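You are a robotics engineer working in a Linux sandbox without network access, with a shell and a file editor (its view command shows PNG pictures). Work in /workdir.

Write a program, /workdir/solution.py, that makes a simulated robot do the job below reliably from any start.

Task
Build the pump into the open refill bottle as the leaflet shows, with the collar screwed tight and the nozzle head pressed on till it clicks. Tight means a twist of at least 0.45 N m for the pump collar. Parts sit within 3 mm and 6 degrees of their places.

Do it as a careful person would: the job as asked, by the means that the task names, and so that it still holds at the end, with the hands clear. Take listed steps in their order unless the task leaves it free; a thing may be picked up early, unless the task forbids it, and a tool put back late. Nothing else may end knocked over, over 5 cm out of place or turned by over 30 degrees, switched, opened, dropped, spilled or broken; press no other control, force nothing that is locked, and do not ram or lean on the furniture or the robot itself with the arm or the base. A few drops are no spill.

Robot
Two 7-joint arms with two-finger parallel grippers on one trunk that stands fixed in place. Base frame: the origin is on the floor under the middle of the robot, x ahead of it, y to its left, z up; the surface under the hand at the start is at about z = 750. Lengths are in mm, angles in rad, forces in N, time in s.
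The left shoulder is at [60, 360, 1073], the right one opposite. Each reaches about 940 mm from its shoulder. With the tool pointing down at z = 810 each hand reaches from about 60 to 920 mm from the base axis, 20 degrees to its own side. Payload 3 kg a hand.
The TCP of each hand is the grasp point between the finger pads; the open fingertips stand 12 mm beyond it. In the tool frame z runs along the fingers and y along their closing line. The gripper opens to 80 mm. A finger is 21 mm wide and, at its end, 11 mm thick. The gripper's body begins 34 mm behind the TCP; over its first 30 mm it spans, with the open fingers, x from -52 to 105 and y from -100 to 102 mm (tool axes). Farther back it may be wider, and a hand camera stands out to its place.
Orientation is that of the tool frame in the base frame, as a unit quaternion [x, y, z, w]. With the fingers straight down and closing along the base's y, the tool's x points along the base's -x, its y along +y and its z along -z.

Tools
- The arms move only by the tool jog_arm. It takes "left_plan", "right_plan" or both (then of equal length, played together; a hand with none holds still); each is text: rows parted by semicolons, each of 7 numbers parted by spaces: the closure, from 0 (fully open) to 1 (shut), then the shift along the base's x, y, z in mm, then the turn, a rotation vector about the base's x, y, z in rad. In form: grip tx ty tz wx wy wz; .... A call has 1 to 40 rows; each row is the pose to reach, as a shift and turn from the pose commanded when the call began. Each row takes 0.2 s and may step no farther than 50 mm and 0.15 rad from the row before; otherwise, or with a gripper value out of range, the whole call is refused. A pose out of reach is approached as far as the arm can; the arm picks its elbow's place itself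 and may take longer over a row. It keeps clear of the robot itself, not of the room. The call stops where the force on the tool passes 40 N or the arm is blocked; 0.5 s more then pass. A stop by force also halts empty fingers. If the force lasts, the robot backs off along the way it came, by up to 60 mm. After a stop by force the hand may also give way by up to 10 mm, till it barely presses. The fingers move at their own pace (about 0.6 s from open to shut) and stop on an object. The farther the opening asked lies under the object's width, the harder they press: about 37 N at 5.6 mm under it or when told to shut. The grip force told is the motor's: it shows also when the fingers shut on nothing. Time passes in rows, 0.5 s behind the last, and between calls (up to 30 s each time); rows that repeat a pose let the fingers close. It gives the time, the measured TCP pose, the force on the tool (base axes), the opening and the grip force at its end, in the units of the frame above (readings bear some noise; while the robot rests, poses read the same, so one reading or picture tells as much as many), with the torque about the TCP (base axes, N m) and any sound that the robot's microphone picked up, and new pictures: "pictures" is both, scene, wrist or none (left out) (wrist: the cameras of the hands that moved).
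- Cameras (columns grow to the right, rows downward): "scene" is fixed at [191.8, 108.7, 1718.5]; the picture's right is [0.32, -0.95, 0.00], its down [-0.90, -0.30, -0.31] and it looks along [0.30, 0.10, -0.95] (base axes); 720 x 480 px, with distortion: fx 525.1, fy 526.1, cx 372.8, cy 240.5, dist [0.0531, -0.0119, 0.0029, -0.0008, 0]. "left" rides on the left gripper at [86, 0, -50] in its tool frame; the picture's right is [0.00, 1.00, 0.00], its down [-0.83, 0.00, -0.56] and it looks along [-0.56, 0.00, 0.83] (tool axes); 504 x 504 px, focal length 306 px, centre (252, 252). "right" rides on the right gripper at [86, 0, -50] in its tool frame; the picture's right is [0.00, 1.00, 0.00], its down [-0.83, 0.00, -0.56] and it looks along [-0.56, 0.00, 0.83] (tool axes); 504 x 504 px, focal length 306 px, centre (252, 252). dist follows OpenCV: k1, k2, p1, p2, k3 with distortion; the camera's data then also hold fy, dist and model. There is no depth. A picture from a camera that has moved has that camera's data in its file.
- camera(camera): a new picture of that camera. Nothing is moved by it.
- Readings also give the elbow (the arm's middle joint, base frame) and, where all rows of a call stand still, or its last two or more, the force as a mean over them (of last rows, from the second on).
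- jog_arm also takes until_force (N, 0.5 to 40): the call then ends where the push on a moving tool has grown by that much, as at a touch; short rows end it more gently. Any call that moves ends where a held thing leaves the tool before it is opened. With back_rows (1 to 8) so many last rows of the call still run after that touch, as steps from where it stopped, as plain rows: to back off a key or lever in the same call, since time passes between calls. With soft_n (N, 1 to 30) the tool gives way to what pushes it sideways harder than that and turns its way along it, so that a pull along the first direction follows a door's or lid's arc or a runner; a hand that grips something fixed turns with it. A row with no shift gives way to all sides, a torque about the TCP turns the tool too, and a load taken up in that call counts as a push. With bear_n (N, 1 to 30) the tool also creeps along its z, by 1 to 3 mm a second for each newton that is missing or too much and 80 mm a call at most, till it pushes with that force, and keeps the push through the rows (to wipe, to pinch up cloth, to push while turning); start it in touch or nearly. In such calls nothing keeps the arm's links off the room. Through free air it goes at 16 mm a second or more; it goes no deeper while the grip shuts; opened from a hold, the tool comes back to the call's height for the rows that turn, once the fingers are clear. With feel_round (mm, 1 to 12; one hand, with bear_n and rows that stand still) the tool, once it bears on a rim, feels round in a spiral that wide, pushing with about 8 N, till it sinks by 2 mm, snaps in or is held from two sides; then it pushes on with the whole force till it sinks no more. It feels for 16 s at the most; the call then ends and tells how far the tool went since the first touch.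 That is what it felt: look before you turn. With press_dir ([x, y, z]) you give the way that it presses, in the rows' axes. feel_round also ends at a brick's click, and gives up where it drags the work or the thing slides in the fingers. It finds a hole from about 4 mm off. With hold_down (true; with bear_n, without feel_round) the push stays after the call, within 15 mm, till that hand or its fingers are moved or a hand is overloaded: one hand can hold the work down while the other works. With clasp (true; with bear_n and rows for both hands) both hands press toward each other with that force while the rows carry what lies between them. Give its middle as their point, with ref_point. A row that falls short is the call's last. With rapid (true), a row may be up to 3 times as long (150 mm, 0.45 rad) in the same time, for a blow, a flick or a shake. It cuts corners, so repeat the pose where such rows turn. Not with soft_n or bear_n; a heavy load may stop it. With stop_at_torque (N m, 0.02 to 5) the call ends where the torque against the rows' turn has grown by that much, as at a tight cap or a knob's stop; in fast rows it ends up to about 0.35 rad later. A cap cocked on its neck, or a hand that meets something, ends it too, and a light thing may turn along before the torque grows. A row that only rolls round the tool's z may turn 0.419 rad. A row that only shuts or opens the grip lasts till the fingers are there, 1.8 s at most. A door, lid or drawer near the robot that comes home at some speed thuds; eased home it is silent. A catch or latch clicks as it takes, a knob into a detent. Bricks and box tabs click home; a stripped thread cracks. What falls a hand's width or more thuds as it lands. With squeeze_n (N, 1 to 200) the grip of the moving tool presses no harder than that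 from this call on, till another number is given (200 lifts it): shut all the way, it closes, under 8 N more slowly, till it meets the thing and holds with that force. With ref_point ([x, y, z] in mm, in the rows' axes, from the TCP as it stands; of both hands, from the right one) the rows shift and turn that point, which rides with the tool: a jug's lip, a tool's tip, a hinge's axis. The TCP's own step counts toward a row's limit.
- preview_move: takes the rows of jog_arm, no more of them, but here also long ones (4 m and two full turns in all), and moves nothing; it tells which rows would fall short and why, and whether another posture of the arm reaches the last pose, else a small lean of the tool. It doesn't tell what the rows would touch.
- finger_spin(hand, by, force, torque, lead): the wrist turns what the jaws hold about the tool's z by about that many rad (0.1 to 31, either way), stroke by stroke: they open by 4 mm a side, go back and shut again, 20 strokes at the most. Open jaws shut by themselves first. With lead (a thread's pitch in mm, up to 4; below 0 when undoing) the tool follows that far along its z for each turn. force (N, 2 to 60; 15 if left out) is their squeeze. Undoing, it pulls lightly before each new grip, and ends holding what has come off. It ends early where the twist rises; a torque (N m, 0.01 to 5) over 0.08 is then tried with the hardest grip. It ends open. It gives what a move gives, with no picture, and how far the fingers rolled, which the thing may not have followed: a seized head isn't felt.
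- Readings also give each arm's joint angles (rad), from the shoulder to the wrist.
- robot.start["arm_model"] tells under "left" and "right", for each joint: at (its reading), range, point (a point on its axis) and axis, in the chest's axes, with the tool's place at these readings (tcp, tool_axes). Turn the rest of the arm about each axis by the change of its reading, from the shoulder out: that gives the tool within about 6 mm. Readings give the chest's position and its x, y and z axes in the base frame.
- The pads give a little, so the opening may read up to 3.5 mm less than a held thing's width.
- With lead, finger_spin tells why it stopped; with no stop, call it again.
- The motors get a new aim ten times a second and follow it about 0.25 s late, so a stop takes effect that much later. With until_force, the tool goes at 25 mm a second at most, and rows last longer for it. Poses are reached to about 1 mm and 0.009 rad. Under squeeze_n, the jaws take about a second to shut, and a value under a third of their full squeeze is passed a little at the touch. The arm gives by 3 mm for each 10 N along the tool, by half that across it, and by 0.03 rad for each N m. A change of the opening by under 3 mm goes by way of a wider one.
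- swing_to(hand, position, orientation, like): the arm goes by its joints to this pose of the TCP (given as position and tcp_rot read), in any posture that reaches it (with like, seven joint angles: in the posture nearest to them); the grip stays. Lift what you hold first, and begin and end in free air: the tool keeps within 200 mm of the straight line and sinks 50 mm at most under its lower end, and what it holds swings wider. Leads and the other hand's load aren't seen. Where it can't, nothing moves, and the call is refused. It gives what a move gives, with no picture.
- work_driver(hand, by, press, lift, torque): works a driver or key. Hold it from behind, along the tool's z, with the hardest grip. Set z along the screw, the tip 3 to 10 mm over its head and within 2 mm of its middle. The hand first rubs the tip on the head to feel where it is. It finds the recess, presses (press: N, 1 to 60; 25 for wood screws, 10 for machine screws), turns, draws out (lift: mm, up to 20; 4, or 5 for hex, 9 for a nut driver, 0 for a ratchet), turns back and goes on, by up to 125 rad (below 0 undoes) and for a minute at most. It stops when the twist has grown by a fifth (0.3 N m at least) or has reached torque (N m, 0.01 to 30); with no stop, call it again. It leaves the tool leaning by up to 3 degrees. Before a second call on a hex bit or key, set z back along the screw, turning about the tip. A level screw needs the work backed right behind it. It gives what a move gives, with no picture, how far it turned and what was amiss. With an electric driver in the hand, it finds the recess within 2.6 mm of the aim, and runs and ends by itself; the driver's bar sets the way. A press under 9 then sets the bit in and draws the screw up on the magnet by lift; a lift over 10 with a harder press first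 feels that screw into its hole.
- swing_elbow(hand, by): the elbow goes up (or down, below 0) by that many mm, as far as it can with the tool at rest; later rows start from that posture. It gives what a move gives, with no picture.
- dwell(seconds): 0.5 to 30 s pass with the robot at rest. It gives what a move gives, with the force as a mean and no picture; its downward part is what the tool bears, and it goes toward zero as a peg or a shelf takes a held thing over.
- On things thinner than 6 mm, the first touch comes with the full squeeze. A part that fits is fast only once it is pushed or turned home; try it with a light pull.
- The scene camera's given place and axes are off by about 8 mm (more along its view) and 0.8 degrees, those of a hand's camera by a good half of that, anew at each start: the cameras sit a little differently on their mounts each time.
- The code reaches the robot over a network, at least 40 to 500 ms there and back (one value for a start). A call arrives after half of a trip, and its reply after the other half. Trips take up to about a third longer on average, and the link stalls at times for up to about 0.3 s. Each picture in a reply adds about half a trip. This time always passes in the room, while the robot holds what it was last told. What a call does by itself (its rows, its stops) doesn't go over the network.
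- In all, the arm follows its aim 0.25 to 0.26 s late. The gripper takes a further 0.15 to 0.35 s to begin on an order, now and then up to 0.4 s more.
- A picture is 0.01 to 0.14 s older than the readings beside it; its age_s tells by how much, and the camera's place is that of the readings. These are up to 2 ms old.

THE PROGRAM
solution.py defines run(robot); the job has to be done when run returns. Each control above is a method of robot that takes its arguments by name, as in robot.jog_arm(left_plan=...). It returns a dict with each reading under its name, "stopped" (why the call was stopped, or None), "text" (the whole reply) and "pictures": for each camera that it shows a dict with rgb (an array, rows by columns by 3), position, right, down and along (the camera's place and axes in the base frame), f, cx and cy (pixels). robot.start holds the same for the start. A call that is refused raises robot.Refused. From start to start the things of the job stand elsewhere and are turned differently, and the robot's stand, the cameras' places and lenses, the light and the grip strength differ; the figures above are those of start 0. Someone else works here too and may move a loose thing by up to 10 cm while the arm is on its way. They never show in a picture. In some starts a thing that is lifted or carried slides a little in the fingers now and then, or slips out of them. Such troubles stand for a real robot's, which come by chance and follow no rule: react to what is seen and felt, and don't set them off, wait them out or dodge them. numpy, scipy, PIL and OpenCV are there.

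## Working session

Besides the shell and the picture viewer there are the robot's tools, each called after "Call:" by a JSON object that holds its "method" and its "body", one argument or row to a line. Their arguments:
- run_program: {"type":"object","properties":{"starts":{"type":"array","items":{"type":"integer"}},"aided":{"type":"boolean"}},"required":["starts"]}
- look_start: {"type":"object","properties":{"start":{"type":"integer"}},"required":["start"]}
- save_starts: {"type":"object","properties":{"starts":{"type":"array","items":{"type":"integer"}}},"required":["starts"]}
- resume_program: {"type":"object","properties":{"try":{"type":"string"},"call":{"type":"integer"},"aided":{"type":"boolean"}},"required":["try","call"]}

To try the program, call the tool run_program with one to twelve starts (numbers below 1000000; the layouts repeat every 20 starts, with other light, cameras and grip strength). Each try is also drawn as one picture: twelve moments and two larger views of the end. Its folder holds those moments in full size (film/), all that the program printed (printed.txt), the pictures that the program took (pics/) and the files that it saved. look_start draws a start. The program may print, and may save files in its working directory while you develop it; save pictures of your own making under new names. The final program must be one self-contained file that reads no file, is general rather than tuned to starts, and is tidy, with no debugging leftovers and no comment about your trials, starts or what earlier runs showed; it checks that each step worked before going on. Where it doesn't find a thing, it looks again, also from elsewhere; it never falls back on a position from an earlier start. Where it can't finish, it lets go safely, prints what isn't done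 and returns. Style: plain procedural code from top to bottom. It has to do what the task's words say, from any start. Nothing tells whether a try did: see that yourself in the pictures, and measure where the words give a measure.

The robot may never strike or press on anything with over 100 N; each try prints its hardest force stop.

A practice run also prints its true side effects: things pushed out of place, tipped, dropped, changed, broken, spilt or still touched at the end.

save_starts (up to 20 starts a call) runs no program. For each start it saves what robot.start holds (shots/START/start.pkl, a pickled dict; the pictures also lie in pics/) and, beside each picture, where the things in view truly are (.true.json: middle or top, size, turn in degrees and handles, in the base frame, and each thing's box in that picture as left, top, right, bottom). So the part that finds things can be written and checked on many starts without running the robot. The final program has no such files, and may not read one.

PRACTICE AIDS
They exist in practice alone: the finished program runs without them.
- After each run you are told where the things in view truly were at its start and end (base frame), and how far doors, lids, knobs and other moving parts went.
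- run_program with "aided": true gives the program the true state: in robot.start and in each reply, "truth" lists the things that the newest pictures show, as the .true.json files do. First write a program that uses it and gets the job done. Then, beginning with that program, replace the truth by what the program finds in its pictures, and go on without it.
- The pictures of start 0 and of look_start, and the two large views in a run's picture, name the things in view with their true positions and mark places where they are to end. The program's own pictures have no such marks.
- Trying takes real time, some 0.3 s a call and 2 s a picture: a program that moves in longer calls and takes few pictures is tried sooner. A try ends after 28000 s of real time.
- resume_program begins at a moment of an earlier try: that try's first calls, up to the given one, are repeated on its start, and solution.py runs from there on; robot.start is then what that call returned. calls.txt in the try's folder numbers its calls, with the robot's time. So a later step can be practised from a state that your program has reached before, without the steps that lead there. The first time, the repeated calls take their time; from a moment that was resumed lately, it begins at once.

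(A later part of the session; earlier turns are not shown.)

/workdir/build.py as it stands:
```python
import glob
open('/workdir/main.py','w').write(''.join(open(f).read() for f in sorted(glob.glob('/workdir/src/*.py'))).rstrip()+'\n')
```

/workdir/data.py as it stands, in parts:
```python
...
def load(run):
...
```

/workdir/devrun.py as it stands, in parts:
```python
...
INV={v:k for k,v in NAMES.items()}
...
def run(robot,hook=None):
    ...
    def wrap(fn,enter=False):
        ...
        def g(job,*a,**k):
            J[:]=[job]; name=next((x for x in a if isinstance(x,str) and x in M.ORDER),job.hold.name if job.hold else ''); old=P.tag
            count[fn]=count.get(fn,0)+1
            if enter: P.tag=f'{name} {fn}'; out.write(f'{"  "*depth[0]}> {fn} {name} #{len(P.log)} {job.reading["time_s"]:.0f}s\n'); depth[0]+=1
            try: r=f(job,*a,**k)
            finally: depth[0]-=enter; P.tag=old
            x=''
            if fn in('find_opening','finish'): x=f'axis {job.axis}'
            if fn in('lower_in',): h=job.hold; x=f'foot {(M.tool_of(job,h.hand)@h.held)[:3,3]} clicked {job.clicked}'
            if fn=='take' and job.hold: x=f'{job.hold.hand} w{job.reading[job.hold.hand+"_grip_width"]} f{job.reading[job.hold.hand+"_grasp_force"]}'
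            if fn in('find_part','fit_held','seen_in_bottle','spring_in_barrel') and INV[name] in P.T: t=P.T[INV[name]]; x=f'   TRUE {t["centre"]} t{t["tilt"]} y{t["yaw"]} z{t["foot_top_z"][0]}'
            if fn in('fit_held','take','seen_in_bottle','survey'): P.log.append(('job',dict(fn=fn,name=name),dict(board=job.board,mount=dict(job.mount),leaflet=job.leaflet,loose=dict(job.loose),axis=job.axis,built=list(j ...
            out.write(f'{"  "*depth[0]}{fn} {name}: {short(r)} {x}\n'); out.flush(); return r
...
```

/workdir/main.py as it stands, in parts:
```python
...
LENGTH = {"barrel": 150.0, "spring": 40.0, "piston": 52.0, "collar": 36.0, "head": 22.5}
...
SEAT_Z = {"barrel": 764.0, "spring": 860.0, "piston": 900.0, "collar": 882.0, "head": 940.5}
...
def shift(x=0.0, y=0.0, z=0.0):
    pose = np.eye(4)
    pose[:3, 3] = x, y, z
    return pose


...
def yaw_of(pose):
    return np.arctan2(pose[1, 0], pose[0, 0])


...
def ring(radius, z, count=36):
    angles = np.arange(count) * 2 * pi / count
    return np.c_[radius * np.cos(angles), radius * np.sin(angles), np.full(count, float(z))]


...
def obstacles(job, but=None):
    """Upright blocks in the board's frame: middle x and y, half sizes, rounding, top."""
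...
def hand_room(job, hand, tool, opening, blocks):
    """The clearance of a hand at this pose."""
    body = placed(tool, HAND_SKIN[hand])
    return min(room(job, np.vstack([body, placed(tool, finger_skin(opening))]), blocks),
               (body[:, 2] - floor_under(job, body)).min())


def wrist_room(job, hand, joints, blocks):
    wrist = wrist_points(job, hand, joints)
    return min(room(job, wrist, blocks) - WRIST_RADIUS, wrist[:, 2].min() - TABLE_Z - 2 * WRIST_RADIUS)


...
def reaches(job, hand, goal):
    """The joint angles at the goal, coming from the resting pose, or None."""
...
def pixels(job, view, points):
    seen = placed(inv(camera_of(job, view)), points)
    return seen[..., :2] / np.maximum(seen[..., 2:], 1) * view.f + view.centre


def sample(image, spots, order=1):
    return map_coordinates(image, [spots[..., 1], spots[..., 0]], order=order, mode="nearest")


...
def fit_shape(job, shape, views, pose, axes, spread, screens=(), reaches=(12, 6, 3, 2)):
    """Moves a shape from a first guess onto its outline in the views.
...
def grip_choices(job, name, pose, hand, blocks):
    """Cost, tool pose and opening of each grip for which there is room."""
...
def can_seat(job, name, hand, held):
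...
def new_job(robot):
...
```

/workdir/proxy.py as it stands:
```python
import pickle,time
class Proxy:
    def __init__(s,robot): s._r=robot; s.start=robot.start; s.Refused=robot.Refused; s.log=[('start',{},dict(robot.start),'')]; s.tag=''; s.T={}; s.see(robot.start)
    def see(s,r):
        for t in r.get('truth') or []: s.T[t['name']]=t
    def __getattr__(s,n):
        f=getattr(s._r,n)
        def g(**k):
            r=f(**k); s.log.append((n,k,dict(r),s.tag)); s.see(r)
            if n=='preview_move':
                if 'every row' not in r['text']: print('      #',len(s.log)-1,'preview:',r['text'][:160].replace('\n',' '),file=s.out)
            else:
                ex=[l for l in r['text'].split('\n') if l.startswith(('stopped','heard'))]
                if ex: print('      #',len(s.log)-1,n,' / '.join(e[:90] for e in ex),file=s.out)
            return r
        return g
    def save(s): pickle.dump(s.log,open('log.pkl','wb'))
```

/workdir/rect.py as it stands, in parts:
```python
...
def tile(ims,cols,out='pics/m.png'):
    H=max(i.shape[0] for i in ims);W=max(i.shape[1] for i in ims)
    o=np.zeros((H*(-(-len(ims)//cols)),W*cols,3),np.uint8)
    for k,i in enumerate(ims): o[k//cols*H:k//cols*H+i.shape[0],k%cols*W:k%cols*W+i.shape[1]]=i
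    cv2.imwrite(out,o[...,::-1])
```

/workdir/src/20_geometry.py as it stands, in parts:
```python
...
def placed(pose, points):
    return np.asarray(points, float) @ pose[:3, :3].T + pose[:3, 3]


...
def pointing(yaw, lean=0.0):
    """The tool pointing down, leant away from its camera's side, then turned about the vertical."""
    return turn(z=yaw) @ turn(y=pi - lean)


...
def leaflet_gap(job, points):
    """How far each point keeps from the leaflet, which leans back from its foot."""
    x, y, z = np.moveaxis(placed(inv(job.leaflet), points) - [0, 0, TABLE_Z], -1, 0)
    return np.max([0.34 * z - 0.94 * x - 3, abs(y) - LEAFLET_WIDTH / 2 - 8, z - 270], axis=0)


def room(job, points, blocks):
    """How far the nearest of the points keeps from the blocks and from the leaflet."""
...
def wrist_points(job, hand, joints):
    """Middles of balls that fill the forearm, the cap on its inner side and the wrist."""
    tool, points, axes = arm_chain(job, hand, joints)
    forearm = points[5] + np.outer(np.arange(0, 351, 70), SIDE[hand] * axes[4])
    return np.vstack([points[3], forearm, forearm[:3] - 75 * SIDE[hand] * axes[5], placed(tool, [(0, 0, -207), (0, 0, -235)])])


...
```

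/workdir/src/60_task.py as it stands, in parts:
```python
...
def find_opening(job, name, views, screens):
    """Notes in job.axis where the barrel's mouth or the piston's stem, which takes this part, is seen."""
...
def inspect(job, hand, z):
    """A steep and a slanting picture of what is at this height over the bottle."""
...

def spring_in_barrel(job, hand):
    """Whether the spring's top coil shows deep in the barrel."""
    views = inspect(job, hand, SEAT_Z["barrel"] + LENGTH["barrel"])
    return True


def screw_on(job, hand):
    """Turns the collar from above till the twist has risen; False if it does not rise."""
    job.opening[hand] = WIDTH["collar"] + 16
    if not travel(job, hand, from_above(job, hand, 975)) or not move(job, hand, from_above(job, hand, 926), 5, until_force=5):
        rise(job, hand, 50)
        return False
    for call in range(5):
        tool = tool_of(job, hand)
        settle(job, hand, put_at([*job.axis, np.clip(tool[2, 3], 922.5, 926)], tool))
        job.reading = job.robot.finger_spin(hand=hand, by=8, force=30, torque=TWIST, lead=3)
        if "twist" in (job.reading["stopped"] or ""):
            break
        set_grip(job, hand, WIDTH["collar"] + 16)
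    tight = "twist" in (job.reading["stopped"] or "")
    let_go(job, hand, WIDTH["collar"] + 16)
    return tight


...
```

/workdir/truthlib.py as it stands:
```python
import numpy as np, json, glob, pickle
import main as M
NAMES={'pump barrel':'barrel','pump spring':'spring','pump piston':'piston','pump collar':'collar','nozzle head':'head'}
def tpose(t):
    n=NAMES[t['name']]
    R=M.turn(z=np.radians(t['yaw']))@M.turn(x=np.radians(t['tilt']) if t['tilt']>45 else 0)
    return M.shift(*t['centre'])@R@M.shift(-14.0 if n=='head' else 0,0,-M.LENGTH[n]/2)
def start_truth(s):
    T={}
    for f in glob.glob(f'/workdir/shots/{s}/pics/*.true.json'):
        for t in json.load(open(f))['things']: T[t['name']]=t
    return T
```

```bash
cd /workdir; python - <<'E'
import pickle
L=pickle.load(open('runs/015_start44/log.pkl','rb'))
for i in range(41,62):
    n,k,r,tag=L[i]
    print(i,n,{a:(b if not isinstance(b,str) else len(b.split(';'))) for a,b in k.items()},r.get('stopped'),r.get('left_position'),r.get('left_contact_force'),r.get('left_grip_width'),r.get('left_grasp_force'))
E
cat runs/015_start46/dev.txt | head -45; cat runs/015_start55/dev.txt | head -45
```

```text
41 preview_move {'right_plan': 15} None None None None None
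42 jog_arm {'right_plan': 16} None [400.2, 399.4, 1131.0] [-0.6, -0.5, -0.4] 79.9 0.0
43 preview_move {'left_plan': 9} None None None None None
44 jog_arm {'left_plan': 10} None [566.3, 257.3, 905.2] [-0.3, 0.3, -0.7] 79.9 0.1
45 camera {'camera': 1} None None None None None
46 preview_move {'left_plan': 4} None None None None None
47 jog_arm {'left_plan': 5} None [565.6, 203.9, 839.9] [-0.4, 0.4, -0.8] 79.9 0.1
48 camera {'camera': 1} None None None None None
49 jog_arm {'left_plan': 2} None [566.5, 204.6, 832.2] [0.5, 0.7, 0.3] 46.2 0.1
50 jog_arm {'left_plan': 7, 'until_force': 6} None [566.2, 204.1, 781.5] [0.5, 0.3, 0.4] 46.2 0.1
51 jog_arm {'left_plan': 2} None [566.1, 205.5, 781.5] [-0.1, 1.0, -0.4] 46.2 0.1
52 jog_arm {'left_plan': 2} None [566.3, 203.9, 782.7] [-0.4, 0.2, 0.0] 46.2 0.0
53 jog_arm {'left_plan': 2} None [565.3, 204.7, 781.5] [-0.2, -0.9, -0.1] 46.2 0.0
54 jog_arm {'left_plan': 2} None [566.3, 205.5, 781.5] [0.2, 0.6, 0.1] 46.2 0.1
55 jog_arm {'left_plan': 4, 'squeeze_n': 40} None [566.3, 205.5, 781.5] [0.4, -1.6, 0.5] 21.2 25.7
56 jog_arm {'left_plan': 5} None [564.8, 204.1, 841.6] [0.1, -0.3, 0.4] 0.0 20.5
57 jog_arm {'left_plan': 4} None [564.9, 204.1, 841.6] [0.8, -0.8, 0.5] 46.4 0.2
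58 jog_arm {'left_plan': 3} None [565.4, 203.7, 891.5] [-0.7, -0.2, 0.4] 46.4 0.1
59 job {'fn': 1, 'name': 1} None None None None None
60 preview_move {'left_plan': 7} None None None None None
61 jog_arm {'left_plan': 8} None [586.5, 190.3, 1109.3] [0.1, 0.3, -0.1] 46.4 0.1
> locate_board  #1 0s
locate_board : None 
> survey barrel #6 6s
  calibrate : 0.10 
  find_leaflet : [732.  88.   0.] t0.0 y-11 
  find_part collar: [ 474.  -164.2  755.9] t0.0 y0    TRUE [474.0, -164.0, 774.0] t0 y86.0 z756.0
  find_part head: [ 391.7 -211.2  756.2] t0.0 y-126    TRUE [384.0, -222.0, 767.0] t0 y-126.0 z756.0
  find_part piston: [619.5 -34.9 760.5] t96.6 y90    TRUE [645.0, -35.0, 757.0] t95 y-89.0 z745.0
  find_part barrel: [565.  104.5 782.5] t90.2 y-90    TRUE [490.0, 104.0, 782.0] t90 y-90.0 z764.0
  find_part spring: [540.8 150.2 755.5] t0.0 y-0    TRUE [541.0, 150.0, 776.0] t0 y-30.0 z756.0
survey barrel: None 
> take barrel #41 58s
  approach barrel: left, [415.5 104.1 782. ] t179.8 y-180, 46.00, [2] 
take barrel: True left w20.7 f35.4
> carry barrel #58 112s
carry barrel: True 
> check_hold barrel #61 132s
  fit_held barrel: [494.7 -20.5 918.6] t0.5 y75, 0.83    TRUE [496.0, -21.0, 994.0] t1 y77.0 z919.0
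check_hold barrel: True 
is_straight barrel: True 
> lower_in barrel #68 146s
      # 70 jog_arm stopped in row 20 (left hand): the force on the tool changed by as much as was asked; the 
lower_in barrel: True foot [491.4 -21.3 763.1] clicked False
> seen_in_bottle barrel #73 161s
seen_in_bottle barrel: [492.7 -20.8 764.3] t0.0 y-91    TRUE [493.0, -21.0, 839.0] t0 y77.0 z764.0
finish barrel: True axis [492.7 -20.8]
> take spring #81 172s
  approach spring: left, [540.8 150.2 793.5] t180.0 y106, 38.50, [2] 
take spring: True left w14.2 f19.1
> carry spring #96 199s
carry spring: True 
> check_hold spring #98 203s
  fit_held spring: [492.3 -18.3 940.5] t0.7 y45, 0.94    TRUE [493.0, -19.0, 960.0] t0 y15.0 z940.0
  find_opening spring: None axis [493.  -20.9]
check_hold spring: True 
is_straight spring: True 
> lower_in spring #105 217s
lower_in spring: True foot [494.2 -20.  892.8] clicked False
> spring_in_barrel  #114 232s
Traceback (most recent call last):
  File "/workdir/devrun.py", line 35, in run
    try: M.run(P)
         ~~~~~^^^
  File "/workdir/main.py", line 1276, in run
    build_in(job, left_to_do[0])
> locate_board  #1 0s
locate_board : None 
> survey barrel #6 5s
  calibrate : 0.07 
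  find_leaflet : [756.   8.   0.] t0.0 y-4 
  find_part collar: [658.9 111.  755.9] t0.0 y-0    TRUE [659.0, 111.0, 774.0] t0 y164.0 z756.0
  find_part head: [450.2 -24.5 753.6] t15.8 y-122    TRUE [440.0, -36.0, 762.0] t18 y-122.0 z743.0
  find_part piston: [554.  -73.1 756.4] t0.0 y0    TRUE [554.0, -73.0, 782.0] t0 y30.0 z756.0
  find_part barrel: [665.2 204.5 782.8] t90.3 y-90    TRUE [590.0, 204.0, 782.0] t90 y-90.0 z764.0
  find_part spring: [ 578.9 -199.5  749.9] t0.0 y0    TRUE [579.0, -199.0, 770.0] t0 y138.0 z750.0
survey barrel: None 
> take barrel #41 55s
  approach barrel: left, [515.7 204.2 782.1] t179.7 y-180, 46.00, [2] 
take barrel: True left w20.9 f25.9
> carry barrel #55 104s
carry barrel: True 
> check_hold barrel #57 111s
  fit_held barrel: [593.2  79.6 920.9] t0.1 y45, 0.90    TRUE [593.0, 79.0, 996.0] t0 y44.0 z921.0
check_hold barrel: True 
is_straight barrel: True 
> lower_in barrel #66 127s
      # 68 jog_arm stopped in row 20 (left hand): the force on the tool changed by as much as was asked; the 
lower_in barrel: True foot [593.3  79.  763.5] clicked False
> seen_in_bottle barrel #71 141s
seen_in_bottle barrel: [592.5  78.9 764.3] t0.0 y-91    TRUE [592.0, 79.0, 839.0] t0 y45.0 z764.0
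finish barrel: True axis [592.5  78.9]
> take spring #78 151s
  approach spring: right, [ 578.9 -199.5  787.9] t180.0 y-143, 38.50, [2] 
take spring: True right w14.0 f26.2
> carry spring #95 179s
carry spring: True 
> check_hold spring #97 182s
  fit_held spring: [592.1  79.1 941.4] t0.4 y-0, 0.92    TRUE [592.0, 80.0, 961.0] t0 y139.0 z941.0
  find_opening spring: None axis [592.6  78.8]
check_hold spring: True 
is_straight spring: True 
> lower_in spring #104 195s
lower_in spring: True foot [592.7  79.4 890.5] clicked False
> spring_in_barrel  #110 206s
Traceback (most recent call last):
  File "/workdir/devrun.py", line 35, in run
    try: M.run(P)
         ~~~~~^^^
  File "/workdir/main.py", line 1276, in run
    build_in(job, left_to_do[0])
```

```bash
cd /workdir; cat > sp0.py <<'E'
import pickle,glob,numpy as np,cv2
import main as M, data
from rect import tile
from types import SimpleNamespace as NS
ims=[]
for run in sorted(glob.glob('runs/015_*')):
    job,V=data.load(run)
    L=pickle.load(open(run+'/log.pkl','rb'))
    st=[r for n,k,r,t in L if n=='job'][-1]
    job.board,job.mount,job.axis=st['board'],st['mount'],st['axis']
    for v in V:
        if 'seen_in_bottle' in v.tag or 'spring_in' in v.tag:
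            c=M.pixels(job,v,np.r_[job.axis,910]); r=50
            k=110/r
            A=np.array([[k,0,110-k*c[0]],[0,k,110-k*c[1]]])
            im=cv2.warpAffine(v.rgb.astype(np.uint8),A,(220,220),flags=cv2.INTER_CUBIC)
            cv2.putText(im,run[-2:]+v.tag[:9],(2,12),0,.42,(255,0,0))
            ims.append(im)
tile(ims,4)
E
python sp0.py
```

```text
(no output)
```

View /workdir/pics/m.png

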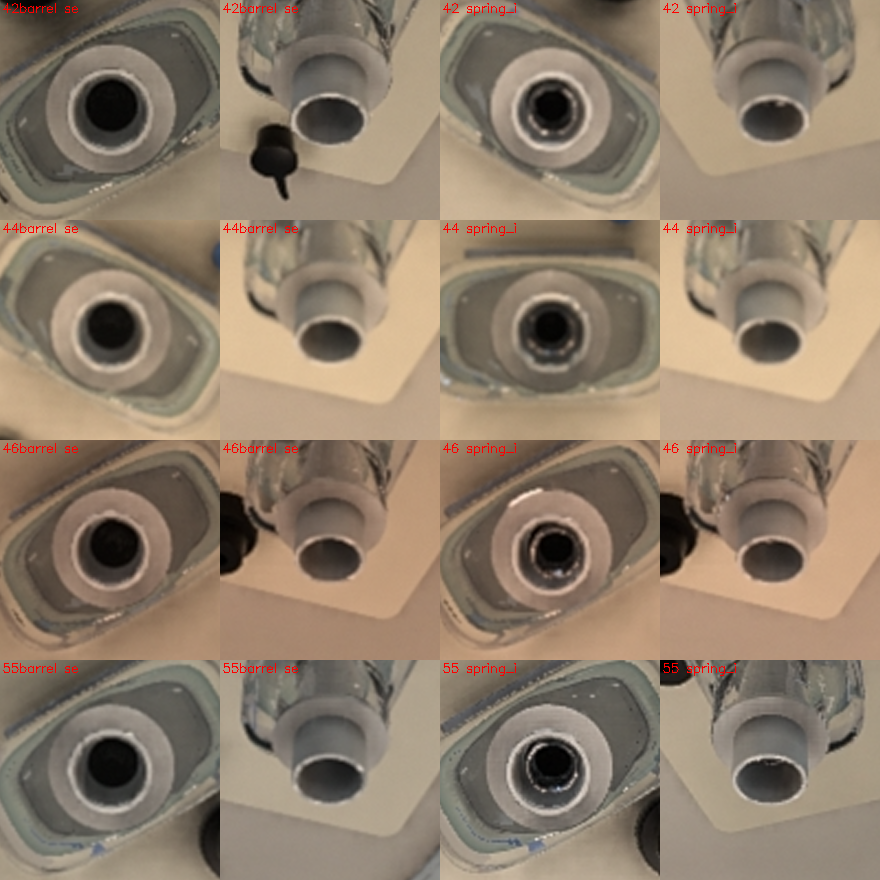

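```bash
cd /workdir; cat > sp1.py <<'E'
import pickle,glob,numpy as np,cv2,sys
import main as M, data
np.set_printoptions(precision=2,suppress=True,linewidth=220)
for run in sorted(glob.glob('runs/'+sys.argv[1]+'_*')):
    job,V=data.load(run)
    L=pickle.load(open(run+'/log.pkl','rb'))
    st=[r for n,k,r,t in L if n=='job' and k['name']=='barrel'][-1]
    job.board,job.mount,job.axis=st['board'],st['mount'],st['result'][:2,3]
    for tag in ('barrel seen_in_bottle','spring_in'):
        vs=[v for v in V if tag in v.tag]
        if not vs: continue
        v=vs[0]
        pose,q=M.fit_shape(job,M.BORE,vs[:1],M.shift(*job.axis,764),M.shift(*job.axis,914),[2,2,0.1,0,0,0])
        c=pose[:2,3]
        prof=[]
        for r in np.arange(3,9.1,.5):
            s=M.sample(v.grey,M.pixels(job,v,M.ring(r,899,72)+[*c,0]))/v.light
            prof.append(np.median(s))
        hat=cv2.morphologyEx(v.grey,cv2.MORPH_TOPHAT,np.ones((4,4)))
        pts=np.vstack([M.ring(r,899,72)+[*c,0] for r in (5.5,6,6.5,7)])
        s=M.sample(hat,M.pixels(job,v,pts)).reshape(4,-1).max(0)
        g=M.sample(v.grey,M.pixels(job,v,M.ring(10,914,72)+[*c,0]))
        print(run[-2:],tag[:8],f'{q:.2f}',np.array(prof),'hat',np.percentile(s,[25,50,75,90])/np.median(g), f'{np.median(g):.0f} {v.light:.0f}')
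E
python sp1.py 015
```

```text
42 barrel s 0.92 [0.06 0.06 0.06 0.06 0.06 0.07 0.08 0.09 0.23 0.35 0.38 0.41 0.44] hat [0.02 0.03 0.12 0.19] 160 139
42 spring_i 0.99 [0.03 0.04 0.05 0.1  0.15 0.24 0.36 0.42 0.43 0.49 0.43 0.43 0.5 ] hat [0.12 0.19 0.25 0.32] 190 168
44 barrel s 0.94 [0.08 0.08 0.08 0.08 0.1  0.1  0.11 0.18 0.27 0.33 0.38 0.46 0.58] hat [0.01 0.02 0.1  0.12] 182 175
44 spring_i 0.97 [0.03 0.04 0.06 0.11 0.16 0.22 0.29 0.36 0.36 0.33 0.32 0.37 0.43] hat [0.01 0.09 0.19 0.26] 151 165
46 barrel s 0.97 [0.06 0.06 0.06 0.06 0.08 0.09 0.09 0.14 0.28 0.34 0.37 0.4  0.45] hat [0.01 0.02 0.09 0.18] 155 136
46 spring_i 0.98 [0.04 0.04 0.05 0.12 0.16 0.26 0.4  0.44 0.33 0.36 0.39 0.44 0.52] hat [0.13 0.2  0.4  0.52] 172 149
55 barrel s 0.97 [0.06 0.06 0.06 0.07 0.08 0.09 0.09 0.14 0.27 0.32 0.34 0.38 0.45] hat [0.01 0.02 0.11 0.16] 168 151
55 spring_i 0.99 [0.03 0.04 0.08 0.08 0.1  0.18 0.41 0.43 0.37 0.37 0.33 0.4  0.45] hat [0.16 0.27 0.44 0.64] 189 159
```

```bash
cd /workdir; python - <<'E'
import re
s=open('src/60_task.py').read()
old=s[s.index('def spring_in_barrel'):s.index('def screw_on')]
new='''def spring_in_barrel(job, hand):
    """Whether the spring's top coil shows in the barrel, whose floor is dark without it."""
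    view = inspect(job, hand, SEAT_Z["barrel"] + LENGTH["barrel"])[0]
    find_opening(job, "spring", [view], ())
    top = np.r_[job.axis, SEAT_Z["spring"] + LENGTH["spring"] - 1]
    floor, coil, wall = (np.median(sample(view.grey, pixels(job, view, top + ring(radius, 0)))) for radius in (3, 6, 8.5))
    return coil - floor > 0.35 * (wall - floor)


'''
s=s.replace(old,new)
open('src/60_task.py','w').write(s)
d=open('devrun.py').read()
d=d.replace("and INV[name] in P.T:","and INV.get(name) in P.T:")
d=d.replace("if fn in('fit_held','take','seen_in_bottle','survey')","if fn=='seen_in_bottle' and name in('collar','head'): x+=' bottle '+str([(t['centre'],t['yaw']) for n,t in P.T.items() if 'bottle' in n])\n            if fn in('fit_held','take','seen_in_bottle','survey')")
open('devrun.py','w').write(d)
E
python build.py; cat solution.py
```

```text
import sys; sys.path.insert(0,'/workdir')
import devrun
def run(robot): devrun.run(robot)
```

Call:
{"method": "run_program", "body": {
  "starts": [62,64,66,75],
  "aided": true
}}

```text
start 62: the program ran to its end; ended at 487 s after 229 calls; force stops 0; side effects: none; picture: runs/016_start62/film.png
truly, at the start (base frame, mm): pump barrel middle [490.0, 104.0, 782.0], turned -90.0 degrees; pump spring middle [632.0, -88.0, 770.0], turned 125.0 degrees; pump piston middle [321.0, -80.0, 757.0], turned -93.0 degrees; pump collar middle [419.0, -24.0, 774.0], turned 37.0 degrees; nozzle head middle [527.0, -210.0, 767.0], turned -63.0 degrees; long peg middle [593.0, -485.0, 795.0], turned -90.0 degrees; refill bottle middle [493.0, -21.0, 826.0], turned -90.0 degrees; bottle brush middle [478.0, -545.0, 812.0], turned -90.0 degrees; long peg middle [593.0, -545.0, 795.0], turned -90.0 degrees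; short peg middle [518.0, -500.0, 780.0], turned -90.0 degrees; long peg middle [593.0, -605.0, 795.0], turned -90.0 degrees; pump board middle [483.0, -21.0, 766.0], turned -90.0 degrees; washed cap middle [411.0, -485.0, 767.0], turned -90.0 degrees; peg board middle [503.0, -545.0, 764.0], turned -90.0 degrees; short peg middle [518.0, -590.0, 780.0], turned -90.0 degrees; pump leaflet middle [836.0, 44.0, 883.0], turned -99.0 degrees
truly, at the end (base frame, mm): pump piston middle [493.0, -21.0, 926.0], turned -64.0 degrees; pump collar middle [493.0, -21.0, 900.0], turned 174.0 degrees; nozzle head middle [493.0, -35.0, 952.0], turned -92.0 degrees; bottle brush middle [478.0, -545.0, 812.0], turned -90.0 degrees; washed cap middle [411.0, -485.0, 767.0], turned -90.0 degrees; lens box middle [408.0, 485.0, 759.0], turned -86.0 degrees; short peg middle [518.0, -500.0, 780.0], turned -90.0 degrees; washed cap middle [411.0, -545.0, 767.0], turned -90.0 degrees; wipes box middle [513.0, 480.0, 758.0], turned -95.0 degrees; long peg middle [593.0, -485.0, 795.0], turned -90.0 degrees; long peg middle [593.0, -545.0, 795.0], turned -90.0 degrees; peg board middle [503.0, -545.0, 764.0], turned -90.0 degrees; short peg middle [518.0, -590.0, 780.0], turned -90.0 degrees; brown mailer right inner wall middle [446.0, 604.0, 751.0], turned to -0.0 degrees (shut 90.0, open 0.0); long peg middle [593.0, -605.0, 795.0], turned -90.0 degrees
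truly, parts that move: brown mailer right inner wall turns from 90 (shut) to 0 (open) degrees: -0 at the start, -0 to -0 on the way, -0 at the end; brown mailer right wall top turns from 90 (shut) to 0 (open) degrees: -0 at the start, -0 to -0 on the way, -0 at the end
['barrel', 'spring', 'piston', 'collar', 'head'] {'survey': 1, 'take': 5, 'check_hold': 5, 'lower_in': 5, 'screw_on': 1, 'press_home': 0, 'put_back': 0} real 500 cpu 89

start 64: the program ran to its end; ended at 283 s after 136 calls; force stops 0; side effects: none; picture: runs/016_start64/film.png
truly, at the start (base frame, mm): pump barrel middle [640.0, 204.0, 782.0], turned -90.0 degrees; pump spring middle [580.0, 259.0, 776.0], turned 145.0 degrees; pump piston middle [586.0, 115.0, 782.0], turned -35.0 degrees; pump collar middle [741.0, 67.0, 774.0], turned 143.0 degrees; nozzle head middle [512.0, 158.0, 767.0], turned 127.0 degrees; refill bottle middle [643.0, 79.0, 826.0], turned -90.0 degrees; pump board middle [633.0, 79.0, 766.0], turned -90.0 degrees; washed cap middle [561.0, -385.0, 767.0], turned -90.0 degrees; bottle brush middle [628.0, -445.0, 812.0], turned -90.0 degrees; short peg middle [668.0, -400.0, 780.0], turned -90.0 degrees; long peg middle [743.0, -385.0, 795.0], turned -90.0 degrees
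truly, at the end (base frame, mm): pump barrel middle [642.0, 78.0, 839.0], turned 15.0 degrees; pump piston middle [642.0, 78.0, 926.0], turned -80.0 degrees; pump collar middle [741.0, 67.0, 774.0], turned 143.0 degrees; nozzle head middle [512.0, 158.0, 767.0], turned 127.0 degrees; bottle brush middle [628.0, -445.0, 812.0], turned -90.0 degrees; washed cap middle [561.0, -385.0, 767.0], turned -90.0 degrees; washed cap middle [561.0, -445.0, 767.0], turned -90.0 degrees; washed cap middle [561.0, -505.0, 767.0], turned -90.0 degrees; short peg middle [668.0, -400.0, 780.0], turned -90.0 degrees
Not done: collar, head; there is no room to grip the collar
['barrel', 'spring', 'piston'] {'survey': 1, 'take': 4, 'check_hold': 3, 'lower_in': 3, 'screw_on': 0, 'press_home': 0, 'put_back': 1} real 328 cpu 87

start 66: the program ran to its end; ended at 272 s after 117 calls; force stops 0; side effects: none; picture: runs/016_start66/film.png
truly, at the start (base frame, mm): pump barrel middle [490.0, 104.0, 782.0], turned -90.0 degrees; pump spring middle [541.0, 150.0, 776.0], turned -30.0 degrees; pump piston middle [645.0, -35.0, 757.0], turned -89.0 degrees; pump collar middle [474.0, -164.0, 774.0], turned 86.0 degrees; nozzle head middle [384.0, -222.0, 767.0], turned -126.0 degrees; long peg middle [593.0, -485.0, 795.0], turned -90.0 degrees; bottle brush middle [478.0, -545.0, 812.0], turned -90.0 degrees; short peg middle [518.0, -500.0, 780.0], turned -90.0 degrees; refill bottle middle [493.0, -21.0, 826.0], turned -90.0 degrees; washed cap middle [411.0, -485.0, 767.0], turned -90.0 degrees; long peg middle [593.0, -545.0, 795.0], turned -90.0 degrees; pump board middle [483.0, -21.0, 766.0], turned -90.0 degrees; peg board middle [503.0, -545.0, 764.0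], turned -90.0 degrees; short peg middle [518.0, -590.0, 780.0], turned -90.0 degrees; pump leaflet middle [824.0, 66.0, 883.0], turned -101.0 degrees
truly, at the end (base frame, mm): pump barrel middle [493.0, -17.0, 839.0], turned 77.0 degrees; pump spring middle [493.0, -17.0, 880.0], turned 15.0 degrees; pump piston middle [645.0, -35.0, 757.0], turned -89.0 degrees; pump collar middle [474.0, -164.0, 774.0], turned 86.0 degrees; nozzle head middle [384.0, -222.0, 767.0], turned -126.0 degrees; bottle brush middle [478.0, -545.0, 812.0], turned -90.0 degrees; washed cap middle [411.0, -485.0, 767.0], turned -90.0 degrees; lens box middle [408.0, 485.0, 759.0], turned -86.0 degrees; short peg middle [518.0, -500.0, 780.0], turned -90.0 degrees; washed cap middle [411.0, -545.0, 767.0], turned -90.0 degrees; wipes box middle [513.0, 480.0, 758.0], turned -95.0 degrees; long peg middle [593.0, -485.0, 795.0], turned -90.0 degrees; washed cap middle [411.0, -605.0, 767.0], turned -90.0 degrees; long peg middle [593.0, -545.0, 795.0], turned -90.0 degrees; peg board middle [503.0, -545.0, 764.0], turned -90.0 degrees; short peg middle [518.0, -590.0, 780.0], turned -90.0 degrees
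truly, parts that move: brown mailer right inner wall turns from 90 (shut) to 0 (open) degrees: -0 at the start, -0 to -0 on the way, -0 at the end; brown mailer right wall top turns from 90 (shut) to 0 (open) degrees: -0 at the start, -0 to -0 on the way, -0 at the end
Not done: piston, collar, head; there is no room to grip the piston
['barrel', 'spring'] {'survey': 1, 'take': 3, 'check_hold': 2, 'lower_in': 2, 'screw_on': 0, 'press_home': 0, 'put_back': 1} real 300 cpu 68

start 75: the program ran to its end; ended at 574 s after 248 calls; force stops 0; side effects: none; picture: runs/016_start75/film.png
truly, at the start (base frame, mm): pump barrel middle [590.0, 204.0, 782.0], turned -90.0 degrees; pump spring middle [579.0, -199.0, 770.0], turned 138.0 degrees; pump piston middle [554.0, -73.0, 782.0], turned 30.0 degrees; pump collar middle [659.0, 111.0, 774.0], turned 164.0 degrees; nozzle head middle [440.0, -36.0, 762.0], turned -122.0 degrees; refill bottle middle [593.0, 79.0, 826.0], turned -90.0 degrees; washed cap middle [511.0, -385.0, 767.0], turned -90.0 degrees; bottle brush middle [578.0, -445.0, 812.0], turned -90.0 degrees; short peg middle [618.0, -400.0, 780.0], turned -90.0 degrees; long peg middle [693.0, -385.0, 795.0], turned -90.0 degrees; washed cap middle [511.0, -445.0, 767.0], turned -90.0 degrees; pump board middle [583.0, 79.0, 766.0], turned -90.0 degrees; peg board middle [603.0, -445.0, 764.0], turned -90.0 degrees; long peg middle [693.0, -445.0, 795.0], turned -90.0 degrees; short peg middle [618.0, -490.0, 780.0], turned -90.0 degrees; washed cap middle [511.0, -505.0, 767.0], turned -90.0 degrees
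truly, at the end (base frame, mm): pump piston middle [593.0, 79.0, 926.0], turned 8.0 degrees; pump collar middle [593.0, 79.0, 900.0], turned -75.0 degrees; nozzle head middle [593.0, 65.0, 952.0], turned -91.0 degrees; bottle brush middle [578.0, -445.0, 812.0], turned -90.0 degrees; washed cap middle [511.0, -385.0, 767.0], turned -90.0 degrees; washed cap middle [511.0, -445.0, 767.0], turned -90.0 degrees; washed cap middle [511.0, -505.0, 767.0], turned -90.0 degrees; short peg middle [618.0, -400.0, 780.0], turned -90.0 degrees; short peg middle [618.0, -490.0, 780.0], turned -90.0 degrees; peg board middle [603.0, -445.0, 764.0], turned -90.0 degrees; lens box middle [508.0, 585.0, 759.0], turned -86.0 degrees; long peg middle [693.0, -385.0, 795.0], turned -90.0 degrees; long peg middle [693.0, -445.0, 795.0], turned -90.0 degrees
['barrel', 'spring', 'piston', 'collar', 'head'] {'survey': 1, 'take': 5, 'check_hold': 5, 'lower_in': 5, 'screw_on': 1, 'press_home': 0, 'put_back': 0} real 818 cpu 96
```

```bash
cd /workdir; for s in 62 75; do sed -n '/take piston/,$p' runs/016_start$s/dev.txt | cut -c1-220; done; for s in 64 66; do tail -8 runs/016_start$s/dev.txt| cut -c1-220; done
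```

```text
> take piston #118 225s
  approach piston: left, [304.4 -79.7 764.9] t175.0 y-2, 33.60, [2] 
take piston: True left w8.6 f31.9
> carry piston #131 245s
carry piston: True 
> check_hold piston #133 260s
  fit_held piston: [493.1 -21.  939.4] t0.2 y-75, 0.93    TRUE [493.0, -22.0, 965.0] t0 y-62.0 z939.0
  find_opening piston: None axis [492.5 -21.7]
check_hold piston: True 
is_straight piston: True 
> lower_in piston #140 268s
      # 142 jog_arm stopped in row 12 (left hand): the force on the tool changed by as much as was asked; the 
lower_in piston: True foot [492.8 -22.6 900.3] clicked False
> seen_in_bottle piston #145 278s
seen_in_bottle piston: [492.6 -23.  900. ] t0.0 y-92    TRUE [493.0, -23.0, 926.0] t0 y-62.0 z900.0
finish piston: True axis [492.6 -23. ]
> take collar #152 288s
  approach collar: left, [419.1 -23.8 789. ] t160.0 y167, 52.70, [2] 
take collar: True left w27.9 f31.8
> carry collar #163 308s
carry collar: True 
> check_hold collar #165 311s
  fit_held collar: [492.4 -24.9 990.2] t0.3 y-30, 0.97    TRUE [492.0, -25.0, 1007.0] t1 y5.0 z989.0
  find_opening collar: None axis [492.9 -22.9]
check_hold collar: True 
is_straight collar: True 
> lower_in collar #172 325s
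      # 178 jog_arm stopped in row 14 (left hand): the force on the tool changed by as much as was asked; the 
lower_in collar: True foot [492.4 -22.2 896.6] clicked False
> seen_in_bottle collar #181 341s
seen_in_bottle collar: [493.5 -21.3 888.2] t1.5 y-92    TRUE [493.0, -21.0, 906.0] t0 y5.0 z888.0 bottle [([493.0, -21.0, 826.0], -90.0), ([478.0, -545.0, 812.0], -90.0)]
> screw_on  #188 348s
      # 194 finger_spin stopped: the twist at the wrist rose to the torque asked for
screw_on : True 
> seen_in_bottle collar #197 415s
seen_in_bottle collar: [493.5 -21.8 881.8] t1.9 y-92    TRUE [493.0, -21.0, 900.0] t0 y174.0 z882.0 bottle [([493.0, -21.0, 826.0], -93.0), ([478.0, -545.0, 812.0], -90.0)]
finish collar: True axis [493.3 -21.2]
> take head #204 425s
  approach head: right, [ 520.9 -198.2  778.1] t180.0 y-63, 53.50, [2] 
take head: True right w28.9 f32.6
> carry head #219 447s
carry head: True 
> check_hold head #221 450s
  fit_held head: [493.6 -20.  985.5] t0.5 y-92, 0.88    TRUE [494.0, -34.0, 997.0] t1 y-92.0 z985.0
  find_opening head: None axis [492.9 -21.6]
check_hold head: True 
is_straight head: True 
> lower_in head #228 461s
      # 234 jog_arm heard: snap / stopped in row 16 (right hand): the force on the tool changed by as much as was asked; the
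lower_in head: True foot [494.5 -21.1 940.8] clicked True
> seen_in_bottle head #237 477s
seen_in_bottle head: [493.3 -21.3 940.2] t1.6 y-92    TRUE [493.0, -35.0, 952.0] t1 y-92.0 z940.0 bottle [([493.0, -21.0, 826.0], -93.0), ([478.0, -545.0, 812.0], -90.0)]
finish head: True axis [492.7 -21.2]
> take piston #120 247s
  approach piston: right, [554.1 -72.9 798.2] t180.0 y-142, 33.60, [2] 
take piston: True right w9.3 f29.5
> carry piston #134 272s
carry piston: True 
> check_hold piston #136 276s
  fit_held piston: [594.   80.9 940.5] t0.3 y-15, 1.00    TRUE [594.0, 81.0, 967.0] t0 y15.0 z940.0
  find_opening piston: None axis [594.7  80.9]
check_hold piston: True 
is_straight piston: True 
> lower_in piston #143 289s
      # 148 jog_arm stopped in row 13 (right hand): the force on the tool changed by as much as was asked; the
lower_in piston: True foot [595.1  80.6 899.7] clicked False
> seen_in_bottle piston #151 303s
seen_in_bottle piston: [595.4  81.  899. ] t0.0 y-91    TRUE [595.0, 81.0, 926.0] t0 y15.0 z900.0
finish piston: True axis [595.4  81. ]
> take collar #158 320s
  approach collar: left, [659.1 111.3 789.1] t160.0 y13, 52.70, [2] 
take collar: True left w28.2 f34.7
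> carry collar #174 349s
carry collar: True 
> check_hold collar #176 355s
  fit_held collar: [596.8  82.5 985.7] t3.2 y119, 0.92    TRUE [597.0, 81.0, 1003.0] t1 y-61.0 z985.0
  find_opening collar: None axis [595.3  81. ]
check_hold collar: True 
is_straight collar: True 
> lower_in collar #183 370s
      # 189 jog_arm stopped in row 16 (left hand): the force on the tool changed by as much as was asked; the 
lower_in collar: True foot [594.1  82.8 896.9] clicked False
> seen_in_bottle collar #192 388s
seen_in_bottle collar: [594.4  79.6 894.1] t7.0 y-91    TRUE [595.0, 82.0, 912.0] t6 y-61.0 z891.0 bottle [([593.0, 79.0, 826.0], -90.0), ([578.0, -445.0, 812.0], -90.0)]
> screw_on  #199 395s
      # 212 finger_spin stopped: the twist at the wrist rose to the torque asked for
screw_on : True 
> seen_in_bottle collar #215 486s
seen_in_bottle collar: [593.3  77.9 882.1] t3.3 y-91    TRUE [592.0, 79.0, 900.0] t0 y-75.0 z882.0 bottle [([592.0, 79.0, 826.0], -91.0), ([578.0, -445.0, 812.0], -90.0)]
finish collar: True axis [593.1  78.9]
> take head #222 494s
  approach head: right, [443.9 -24.6 774.5] t163.2 y-122, 53.50, [2] 
take head: True right w28.5 f34.7
> carry head #239 520s
carry head: True 
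> check_hold head #241 523s
  fit_held head: [593.6  79.  985.5] t0.1 y-91, 0.95    TRUE [593.0, 66.0, 996.0] t1 y-92.0 z984.0
  find_opening head: None axis [593.1  78.2]
check_hold head: True 
is_straight head: True 
> lower_in head #250 541s
      # 253 jog_arm heard: snap
lower_in head: True foot [593.6  79.8 940.5] clicked True
> seen_in_bottle head #256 554s
seen_in_bottle head: [592.6  78.5 940.8] t0.8 y-91    TRUE [593.0, 65.0, 951.0] t1 y-91.0 z939.0 bottle [([593.0, 79.0, 826.0], -91.0), ([578.0, -445.0, 812.0], -90.0)]
finish head: True axis [592.5  78.3]
      # 134 jog_arm stopped in row 13 (left hand): the force on the tool changed by as much as was asked; the 
lower_in piston: True foot [642.4  78.  900.8] clicked False
> seen_in_bottle piston #137 258s
seen_in_bottle piston: [642.9  76.4 899. ] t0.0 y-91    TRUE [642.0, 78.0, 926.0] t0 y-80.0 z900.0
finish piston: True axis [642.9  76.4]
> take collar #144 272s
> put_back  #144 272s
put_back : None 
lower_in spring: True foot [492.9 -18.4 891.4] clicked False
> spring_in_barrel  #116 257s
  find_opening spring: None axis [493.1 -17.4]
spring_in_barrel : True 
finish spring: True axis [493.1 -17.4]
> take piston #122 264s
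> put_back  #122 264s
put_back : None 
```

View /workdir/runs/016_start62/film.png

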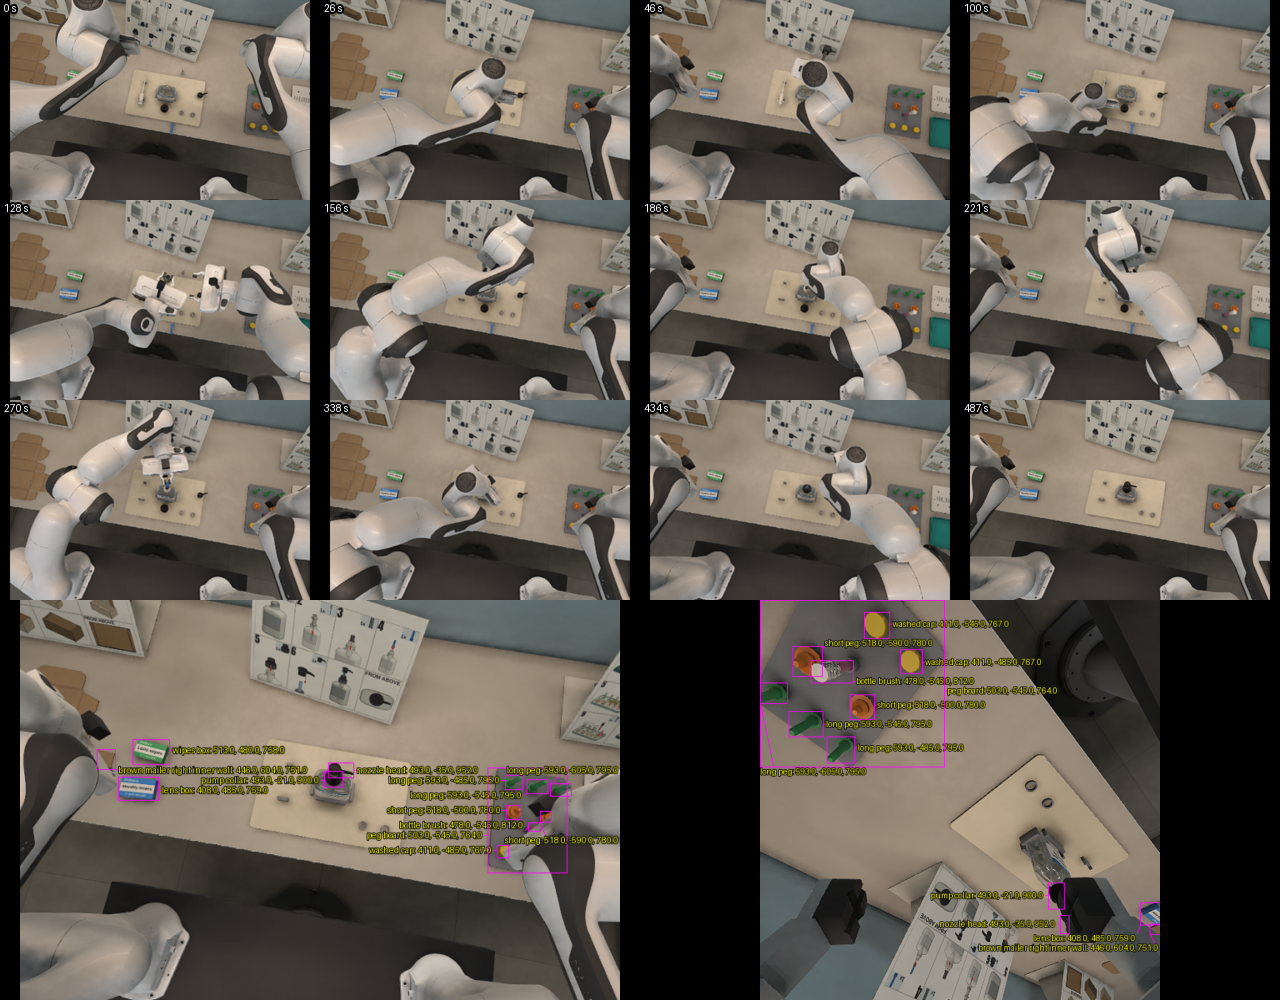

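```bash
cd /workdir; cat > off.py <<'E'
import pickle,numpy as np
import main as M
from types import SimpleNamespace as NS
np.set_printoptions(precision=1,suppress=True,linewidth=220)
def state(run,upto=None):
    L=pickle.load(open(run+'/log.pkl','rb'))[:upto]
    job=M.new_job(NS(start=L[0][2]))
    st=[r for n,k,r,t in L if n=='job'][-1]
    for k in ('board','mount','leaflet','loose','axis','built'): setattr(job,k,st[k])
    job.reading=[r for n,k,r,t in L if 'left_position' in r][-1]
    return job
E
cat > g0.py <<'E'
from off import *
for run,name in (('runs/016_start64','collar'),('runs/016_start66','piston')):
    job=state(run); pose=job.loose[name]
    print(run,job.built,'board',job.board[:3,3],'leaflet',job.leaflet[:3,3],np.degrees(M.yaw_of(job.leaflet)),pose[:3,3],pose[:3,2])
    blocks=M.obstacles(job,but=name)
    plans=[(*c,h) for h in M.HANDS for c in M.grip_choices(job,name,pose,h,blocks)]
    print(len(plans))
    for c,tool,op,h in sorted(plans,key=lambda p:p[0])[:14]:
        j=M.reaches(job,h,tool)
        print(f'{c:.1f}',h,tool[:3,3],tool[:3,2],f'{np.degrees(M.yaw_of(tool)):.0f}',op,f'room {M.hand_room(job,h,tool,op,blocks):.1f}', None if j is None else (round(M.wrist_room(job,h,j,blocks)),M.can_seat(job,name,h,M.inv(tool)@pose)))
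E
python g0.py
```

```text
runs/016_start64 ['barrel', 'spring', 'piston'] board [632.4  78.6   0. ] leaflet [812. 172.   0.] 2.0 [740.8  66.5 755.8] [-0. -0.  1.]
24
23.2 left [740.8  66.5 788.8] [ 0.1 -0.1 -1. ] -33 52.7 room 5.9 (-22, True)
23.6 left [740.8  66.5 788.8] [ 0.2 -0.1 -1. ] -18 52.7 room 5.7 (-26, True)
23.8 right [740.8  66.5 788.8] [ 0.1 -0.1 -1. ] -33 52.7 room 5.9 (-19, True)
24.6 right [740.8  66.5 788.8] [ 0.2 -0.1 -1. ] -18 52.7 room 5.7 (-18, True)
25.1 left [740.8  66.5 788.8] [ 0.2 -0.  -1. ] -3 52.7 room 5.1 (-29, True)
25.2 left [740.8  66.5 788.8] [ 0.1 -0.1 -1. ] -33 40.7 room 5.9 (-22, True)
25.6 left [740.8  66.5 788.8] [ 0.2 -0.1 -1. ] -18 40.7 room 5.7 (-26, True)
25.8 right [740.8  66.5 788.8] [ 0.1 -0.1 -1. ] -33 40.7 room 5.9 (-19, True)
26.4 right [740.8  66.5 788.8] [ 0.2 -0.  -1. ] -3 52.7 room 5.1 (-17, True)
26.5 left [740.8  66.5 788.8] [ 0.2  0.  -1. ] 12 52.7 room 4.6 (-31, True)
26.6 right [740.8  66.5 788.8] [ 0.2 -0.1 -1. ] -18 40.7 room 5.7 (-18, True)
27.1 left [740.8  66.5 788.8] [ 0.2 -0.  -1. ] -3 40.7 room 5.1 (-29, True)
28.3 right [740.8  66.5 788.8] [ 0.2  0.  -1. ] 12 52.7 room 4.6 (-15, True)
28.4 right [740.8  66.5 788.8] [ 0.2 -0.  -1. ] -3 40.7 room 5.1 (-17, True)
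runs/016_start66 ['barrel'] board [482.6 -20.9   0. ] leaflet [732.  88.   0.] -11.0 [619.4 -34.8 760.5] [ 1.  -0.  -0.1]
8
13.0 right [661.1 -35.  765.4] [ 0.2 -0.  -1. ] 180 33.6 room 19.4 (-30, False)
13.9 left [661.1 -35.  765.4] [ 0.2 -0.  -1. ] 180 33.6 room 19.4 (-30, False)
15.0 right [661.1 -35.  765.4] [ 0.2 -0.  -1. ] 180 21.6 room 19.4 (-30, False)
15.9 left [661.1 -35.  765.4] [ 0.2 -0.  -1. ] 180 21.6 room 19.4 (-30, False)
30.3 right [661.1 -35.  765.1] [-0.1  0.  -1. ] 180 33.6 room 3.6 (21, False)
31.2 left [661.1 -35.  765.1] [-0.1  0.  -1. ] 180 33.6 room 3.6 (25, False)
32.3 right [661.1 -35.  765.1] [-0.1  0.  -1. ] 180 21.6 room 3.6 (21, False)
33.2 left [661.1 -35.  765.1] [-0.1  0.  -1. ] 180 21.6 room 3.6 (25, False)
```

```bash
cd /workdir; cat > g1.py <<'E'
from off import *
job=state('runs/016_start64'); name='collar'; pose=job.loose[name]
blocks=M.obstacles(job,but=name)
for yaw,lean in ((-33,10),(0,0),(0,5),(180,0),(180,-10),(180,-5),(30,10),(90,0),(-90,0)):
  for h in M.HANDS:
    tool=M.shift(*pose[:3,3])@M.shift(z=33)@M.pointing(np.radians(yaw+180),np.radians(lean))
    j=M.reaches(job,h,tool)
    body=M.placed(tool,M.HAND_SKIN[h])
    print(yaw,lean,h,tool[:3,2],'hand',round(M.hand_room(job,h,tool,52.7,blocks),1),'leaf',round(M.leaflet_gap(job,body).min(),1),end=' ')
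    if j is None: print(None); continue
    w=M.wrist_points(job,h,j)
    g=np.array([M.room(job,p[None],blocks)-66 for p in w]); k=g.argmin()
    print(k,w[k],round(g[k]),'leaf',round(M.leaflet_gap(job,w[k])-66),j)
E
python g1.py; python - <<'E'
import json,glob
for s in (4,6):
  for f in glob.glob(f'/workdir/shots/{s}/pics/*.true.json'):
    for t in json.load(open(f))['things']:
        if 'leaflet' in t['name'] and 'pump' in t['name']: print(s,t)
E
```

```text
-33 10 left [-0.1  0.1 -1. ] hand -9.2 leaf -9.2 1 [ 687.6   78.2 1007.8] 1 leaf 139 [ 0.5  1.1 -0.2  1.   0.1  1.2 -3.3]
-33 10 right [-0.1  0.1 -1. ] hand -9.2 leaf -9.2 None
0 0 left [-0.  0. -1.] hand -7.2 leaf -7.2 1 [657.2  97.2 996.3] -20 leaf 163 [ 0.5  1.  -0.1  1.3  0.1  0.9 -2.8]
0 0 right [-0.  0. -1.] hand -7.2 leaf -7.2 None
0 5 left [-0.1  0.  -1. ] hand -12.8 leaf -12.8 1 [ 673.3   94.5 1002.6] -9 leaf 150 [ 0.5  1.  -0.1  1.2  0.2  1.  -2.8]
0 5 right [-0.1  0.  -1. ] hand -12.8 leaf -12.8 None
180 0 left [ 0. -0. -1.] hand -19.9 leaf 46.4 1 [656.9 101.2 996.2] -18 leaf 163 [ 0.4  1.  -0.   1.3  0.   0.9  0.4]
180 0 right [ 0. -0. -1.] hand -19.9 leaf 46.4 None
180 -10 left [-0.2  0.  -1. ] hand -22.1 leaf 36.5 1 [ 695.3   97.6 1007. ] 7 leaf 130 [0.4 1.1 0.  1.  0.1 1.2 0.4]
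180 -10 right [-0.2  0.  -1. ] hand -22.1 leaf 36.5 None
180 -5 left [-0.1  0.  -1. ] hand -22.8 leaf 41.3 1 [ 677.2   98.6 1002.2] -7 leaf 146 [ 0.4  1.  -0.   1.2  0.   1.   0.4]
180 -5 right [-0.1  0.  -1. ] hand -22.8 leaf 41.3 None
30 10 left [-0.2 -0.1 -1. ] hand -13.8 leaf -13.8 1 [ 686.9  105.7 1003.8] 2 leaf 137 [ 0.5  1.1 -0.1  1.1  0.3  1.1 -2.4]
30 10 right [-0.2 -0.1 -1. ] hand -13.8 leaf -13.8 None
90 0 left [-0. -0. -1.] hand -22.4 leaf -4.4 1 [655.8  98.4 996.2] -20 leaf 164 [ 0.5  1.  -0.1  1.3  0.1  0.9 -1.2]
90 0 right [-0. -0. -1.] hand -22.4 leaf -4.4 None
-90 0 left [ 0.  0. -1.] hand -22.4 leaf -4.4 None
-90 0 right [ 0.  0. -1.] hand -22.4 leaf -4.4 None
6 {'name': 'pump leaflet', 'centre': [824.0, 66.0, 883.0], 'size': [420.0, 193.0, 265.0], 'yaw': -101.0, 'tilt': 0, 'foot_top_z': [750.0, 1015.0], 'box': [139, 131, 370, 312]}
6 {'name': 'pump leaflet', 'centre': [824.0, 66.0, 883.0], 'size': [420.0, 193.0, 265.0], 'yaw': -101.0, 'tilt': 0, 'foot_top_z': [750.0, 1015.0], 'box': [334, 246, 504, 480]}
6 {'name': 'pump leaflet', 'centre': [824.0, 66.0, 883.0], 'size': [420.0, 193.0, 265.0], 'yaw': -101.0, 'tilt': 0, 'foot_top_z': [750.0, 1015.0], 'box': [0, 226, 285, 504]}
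```

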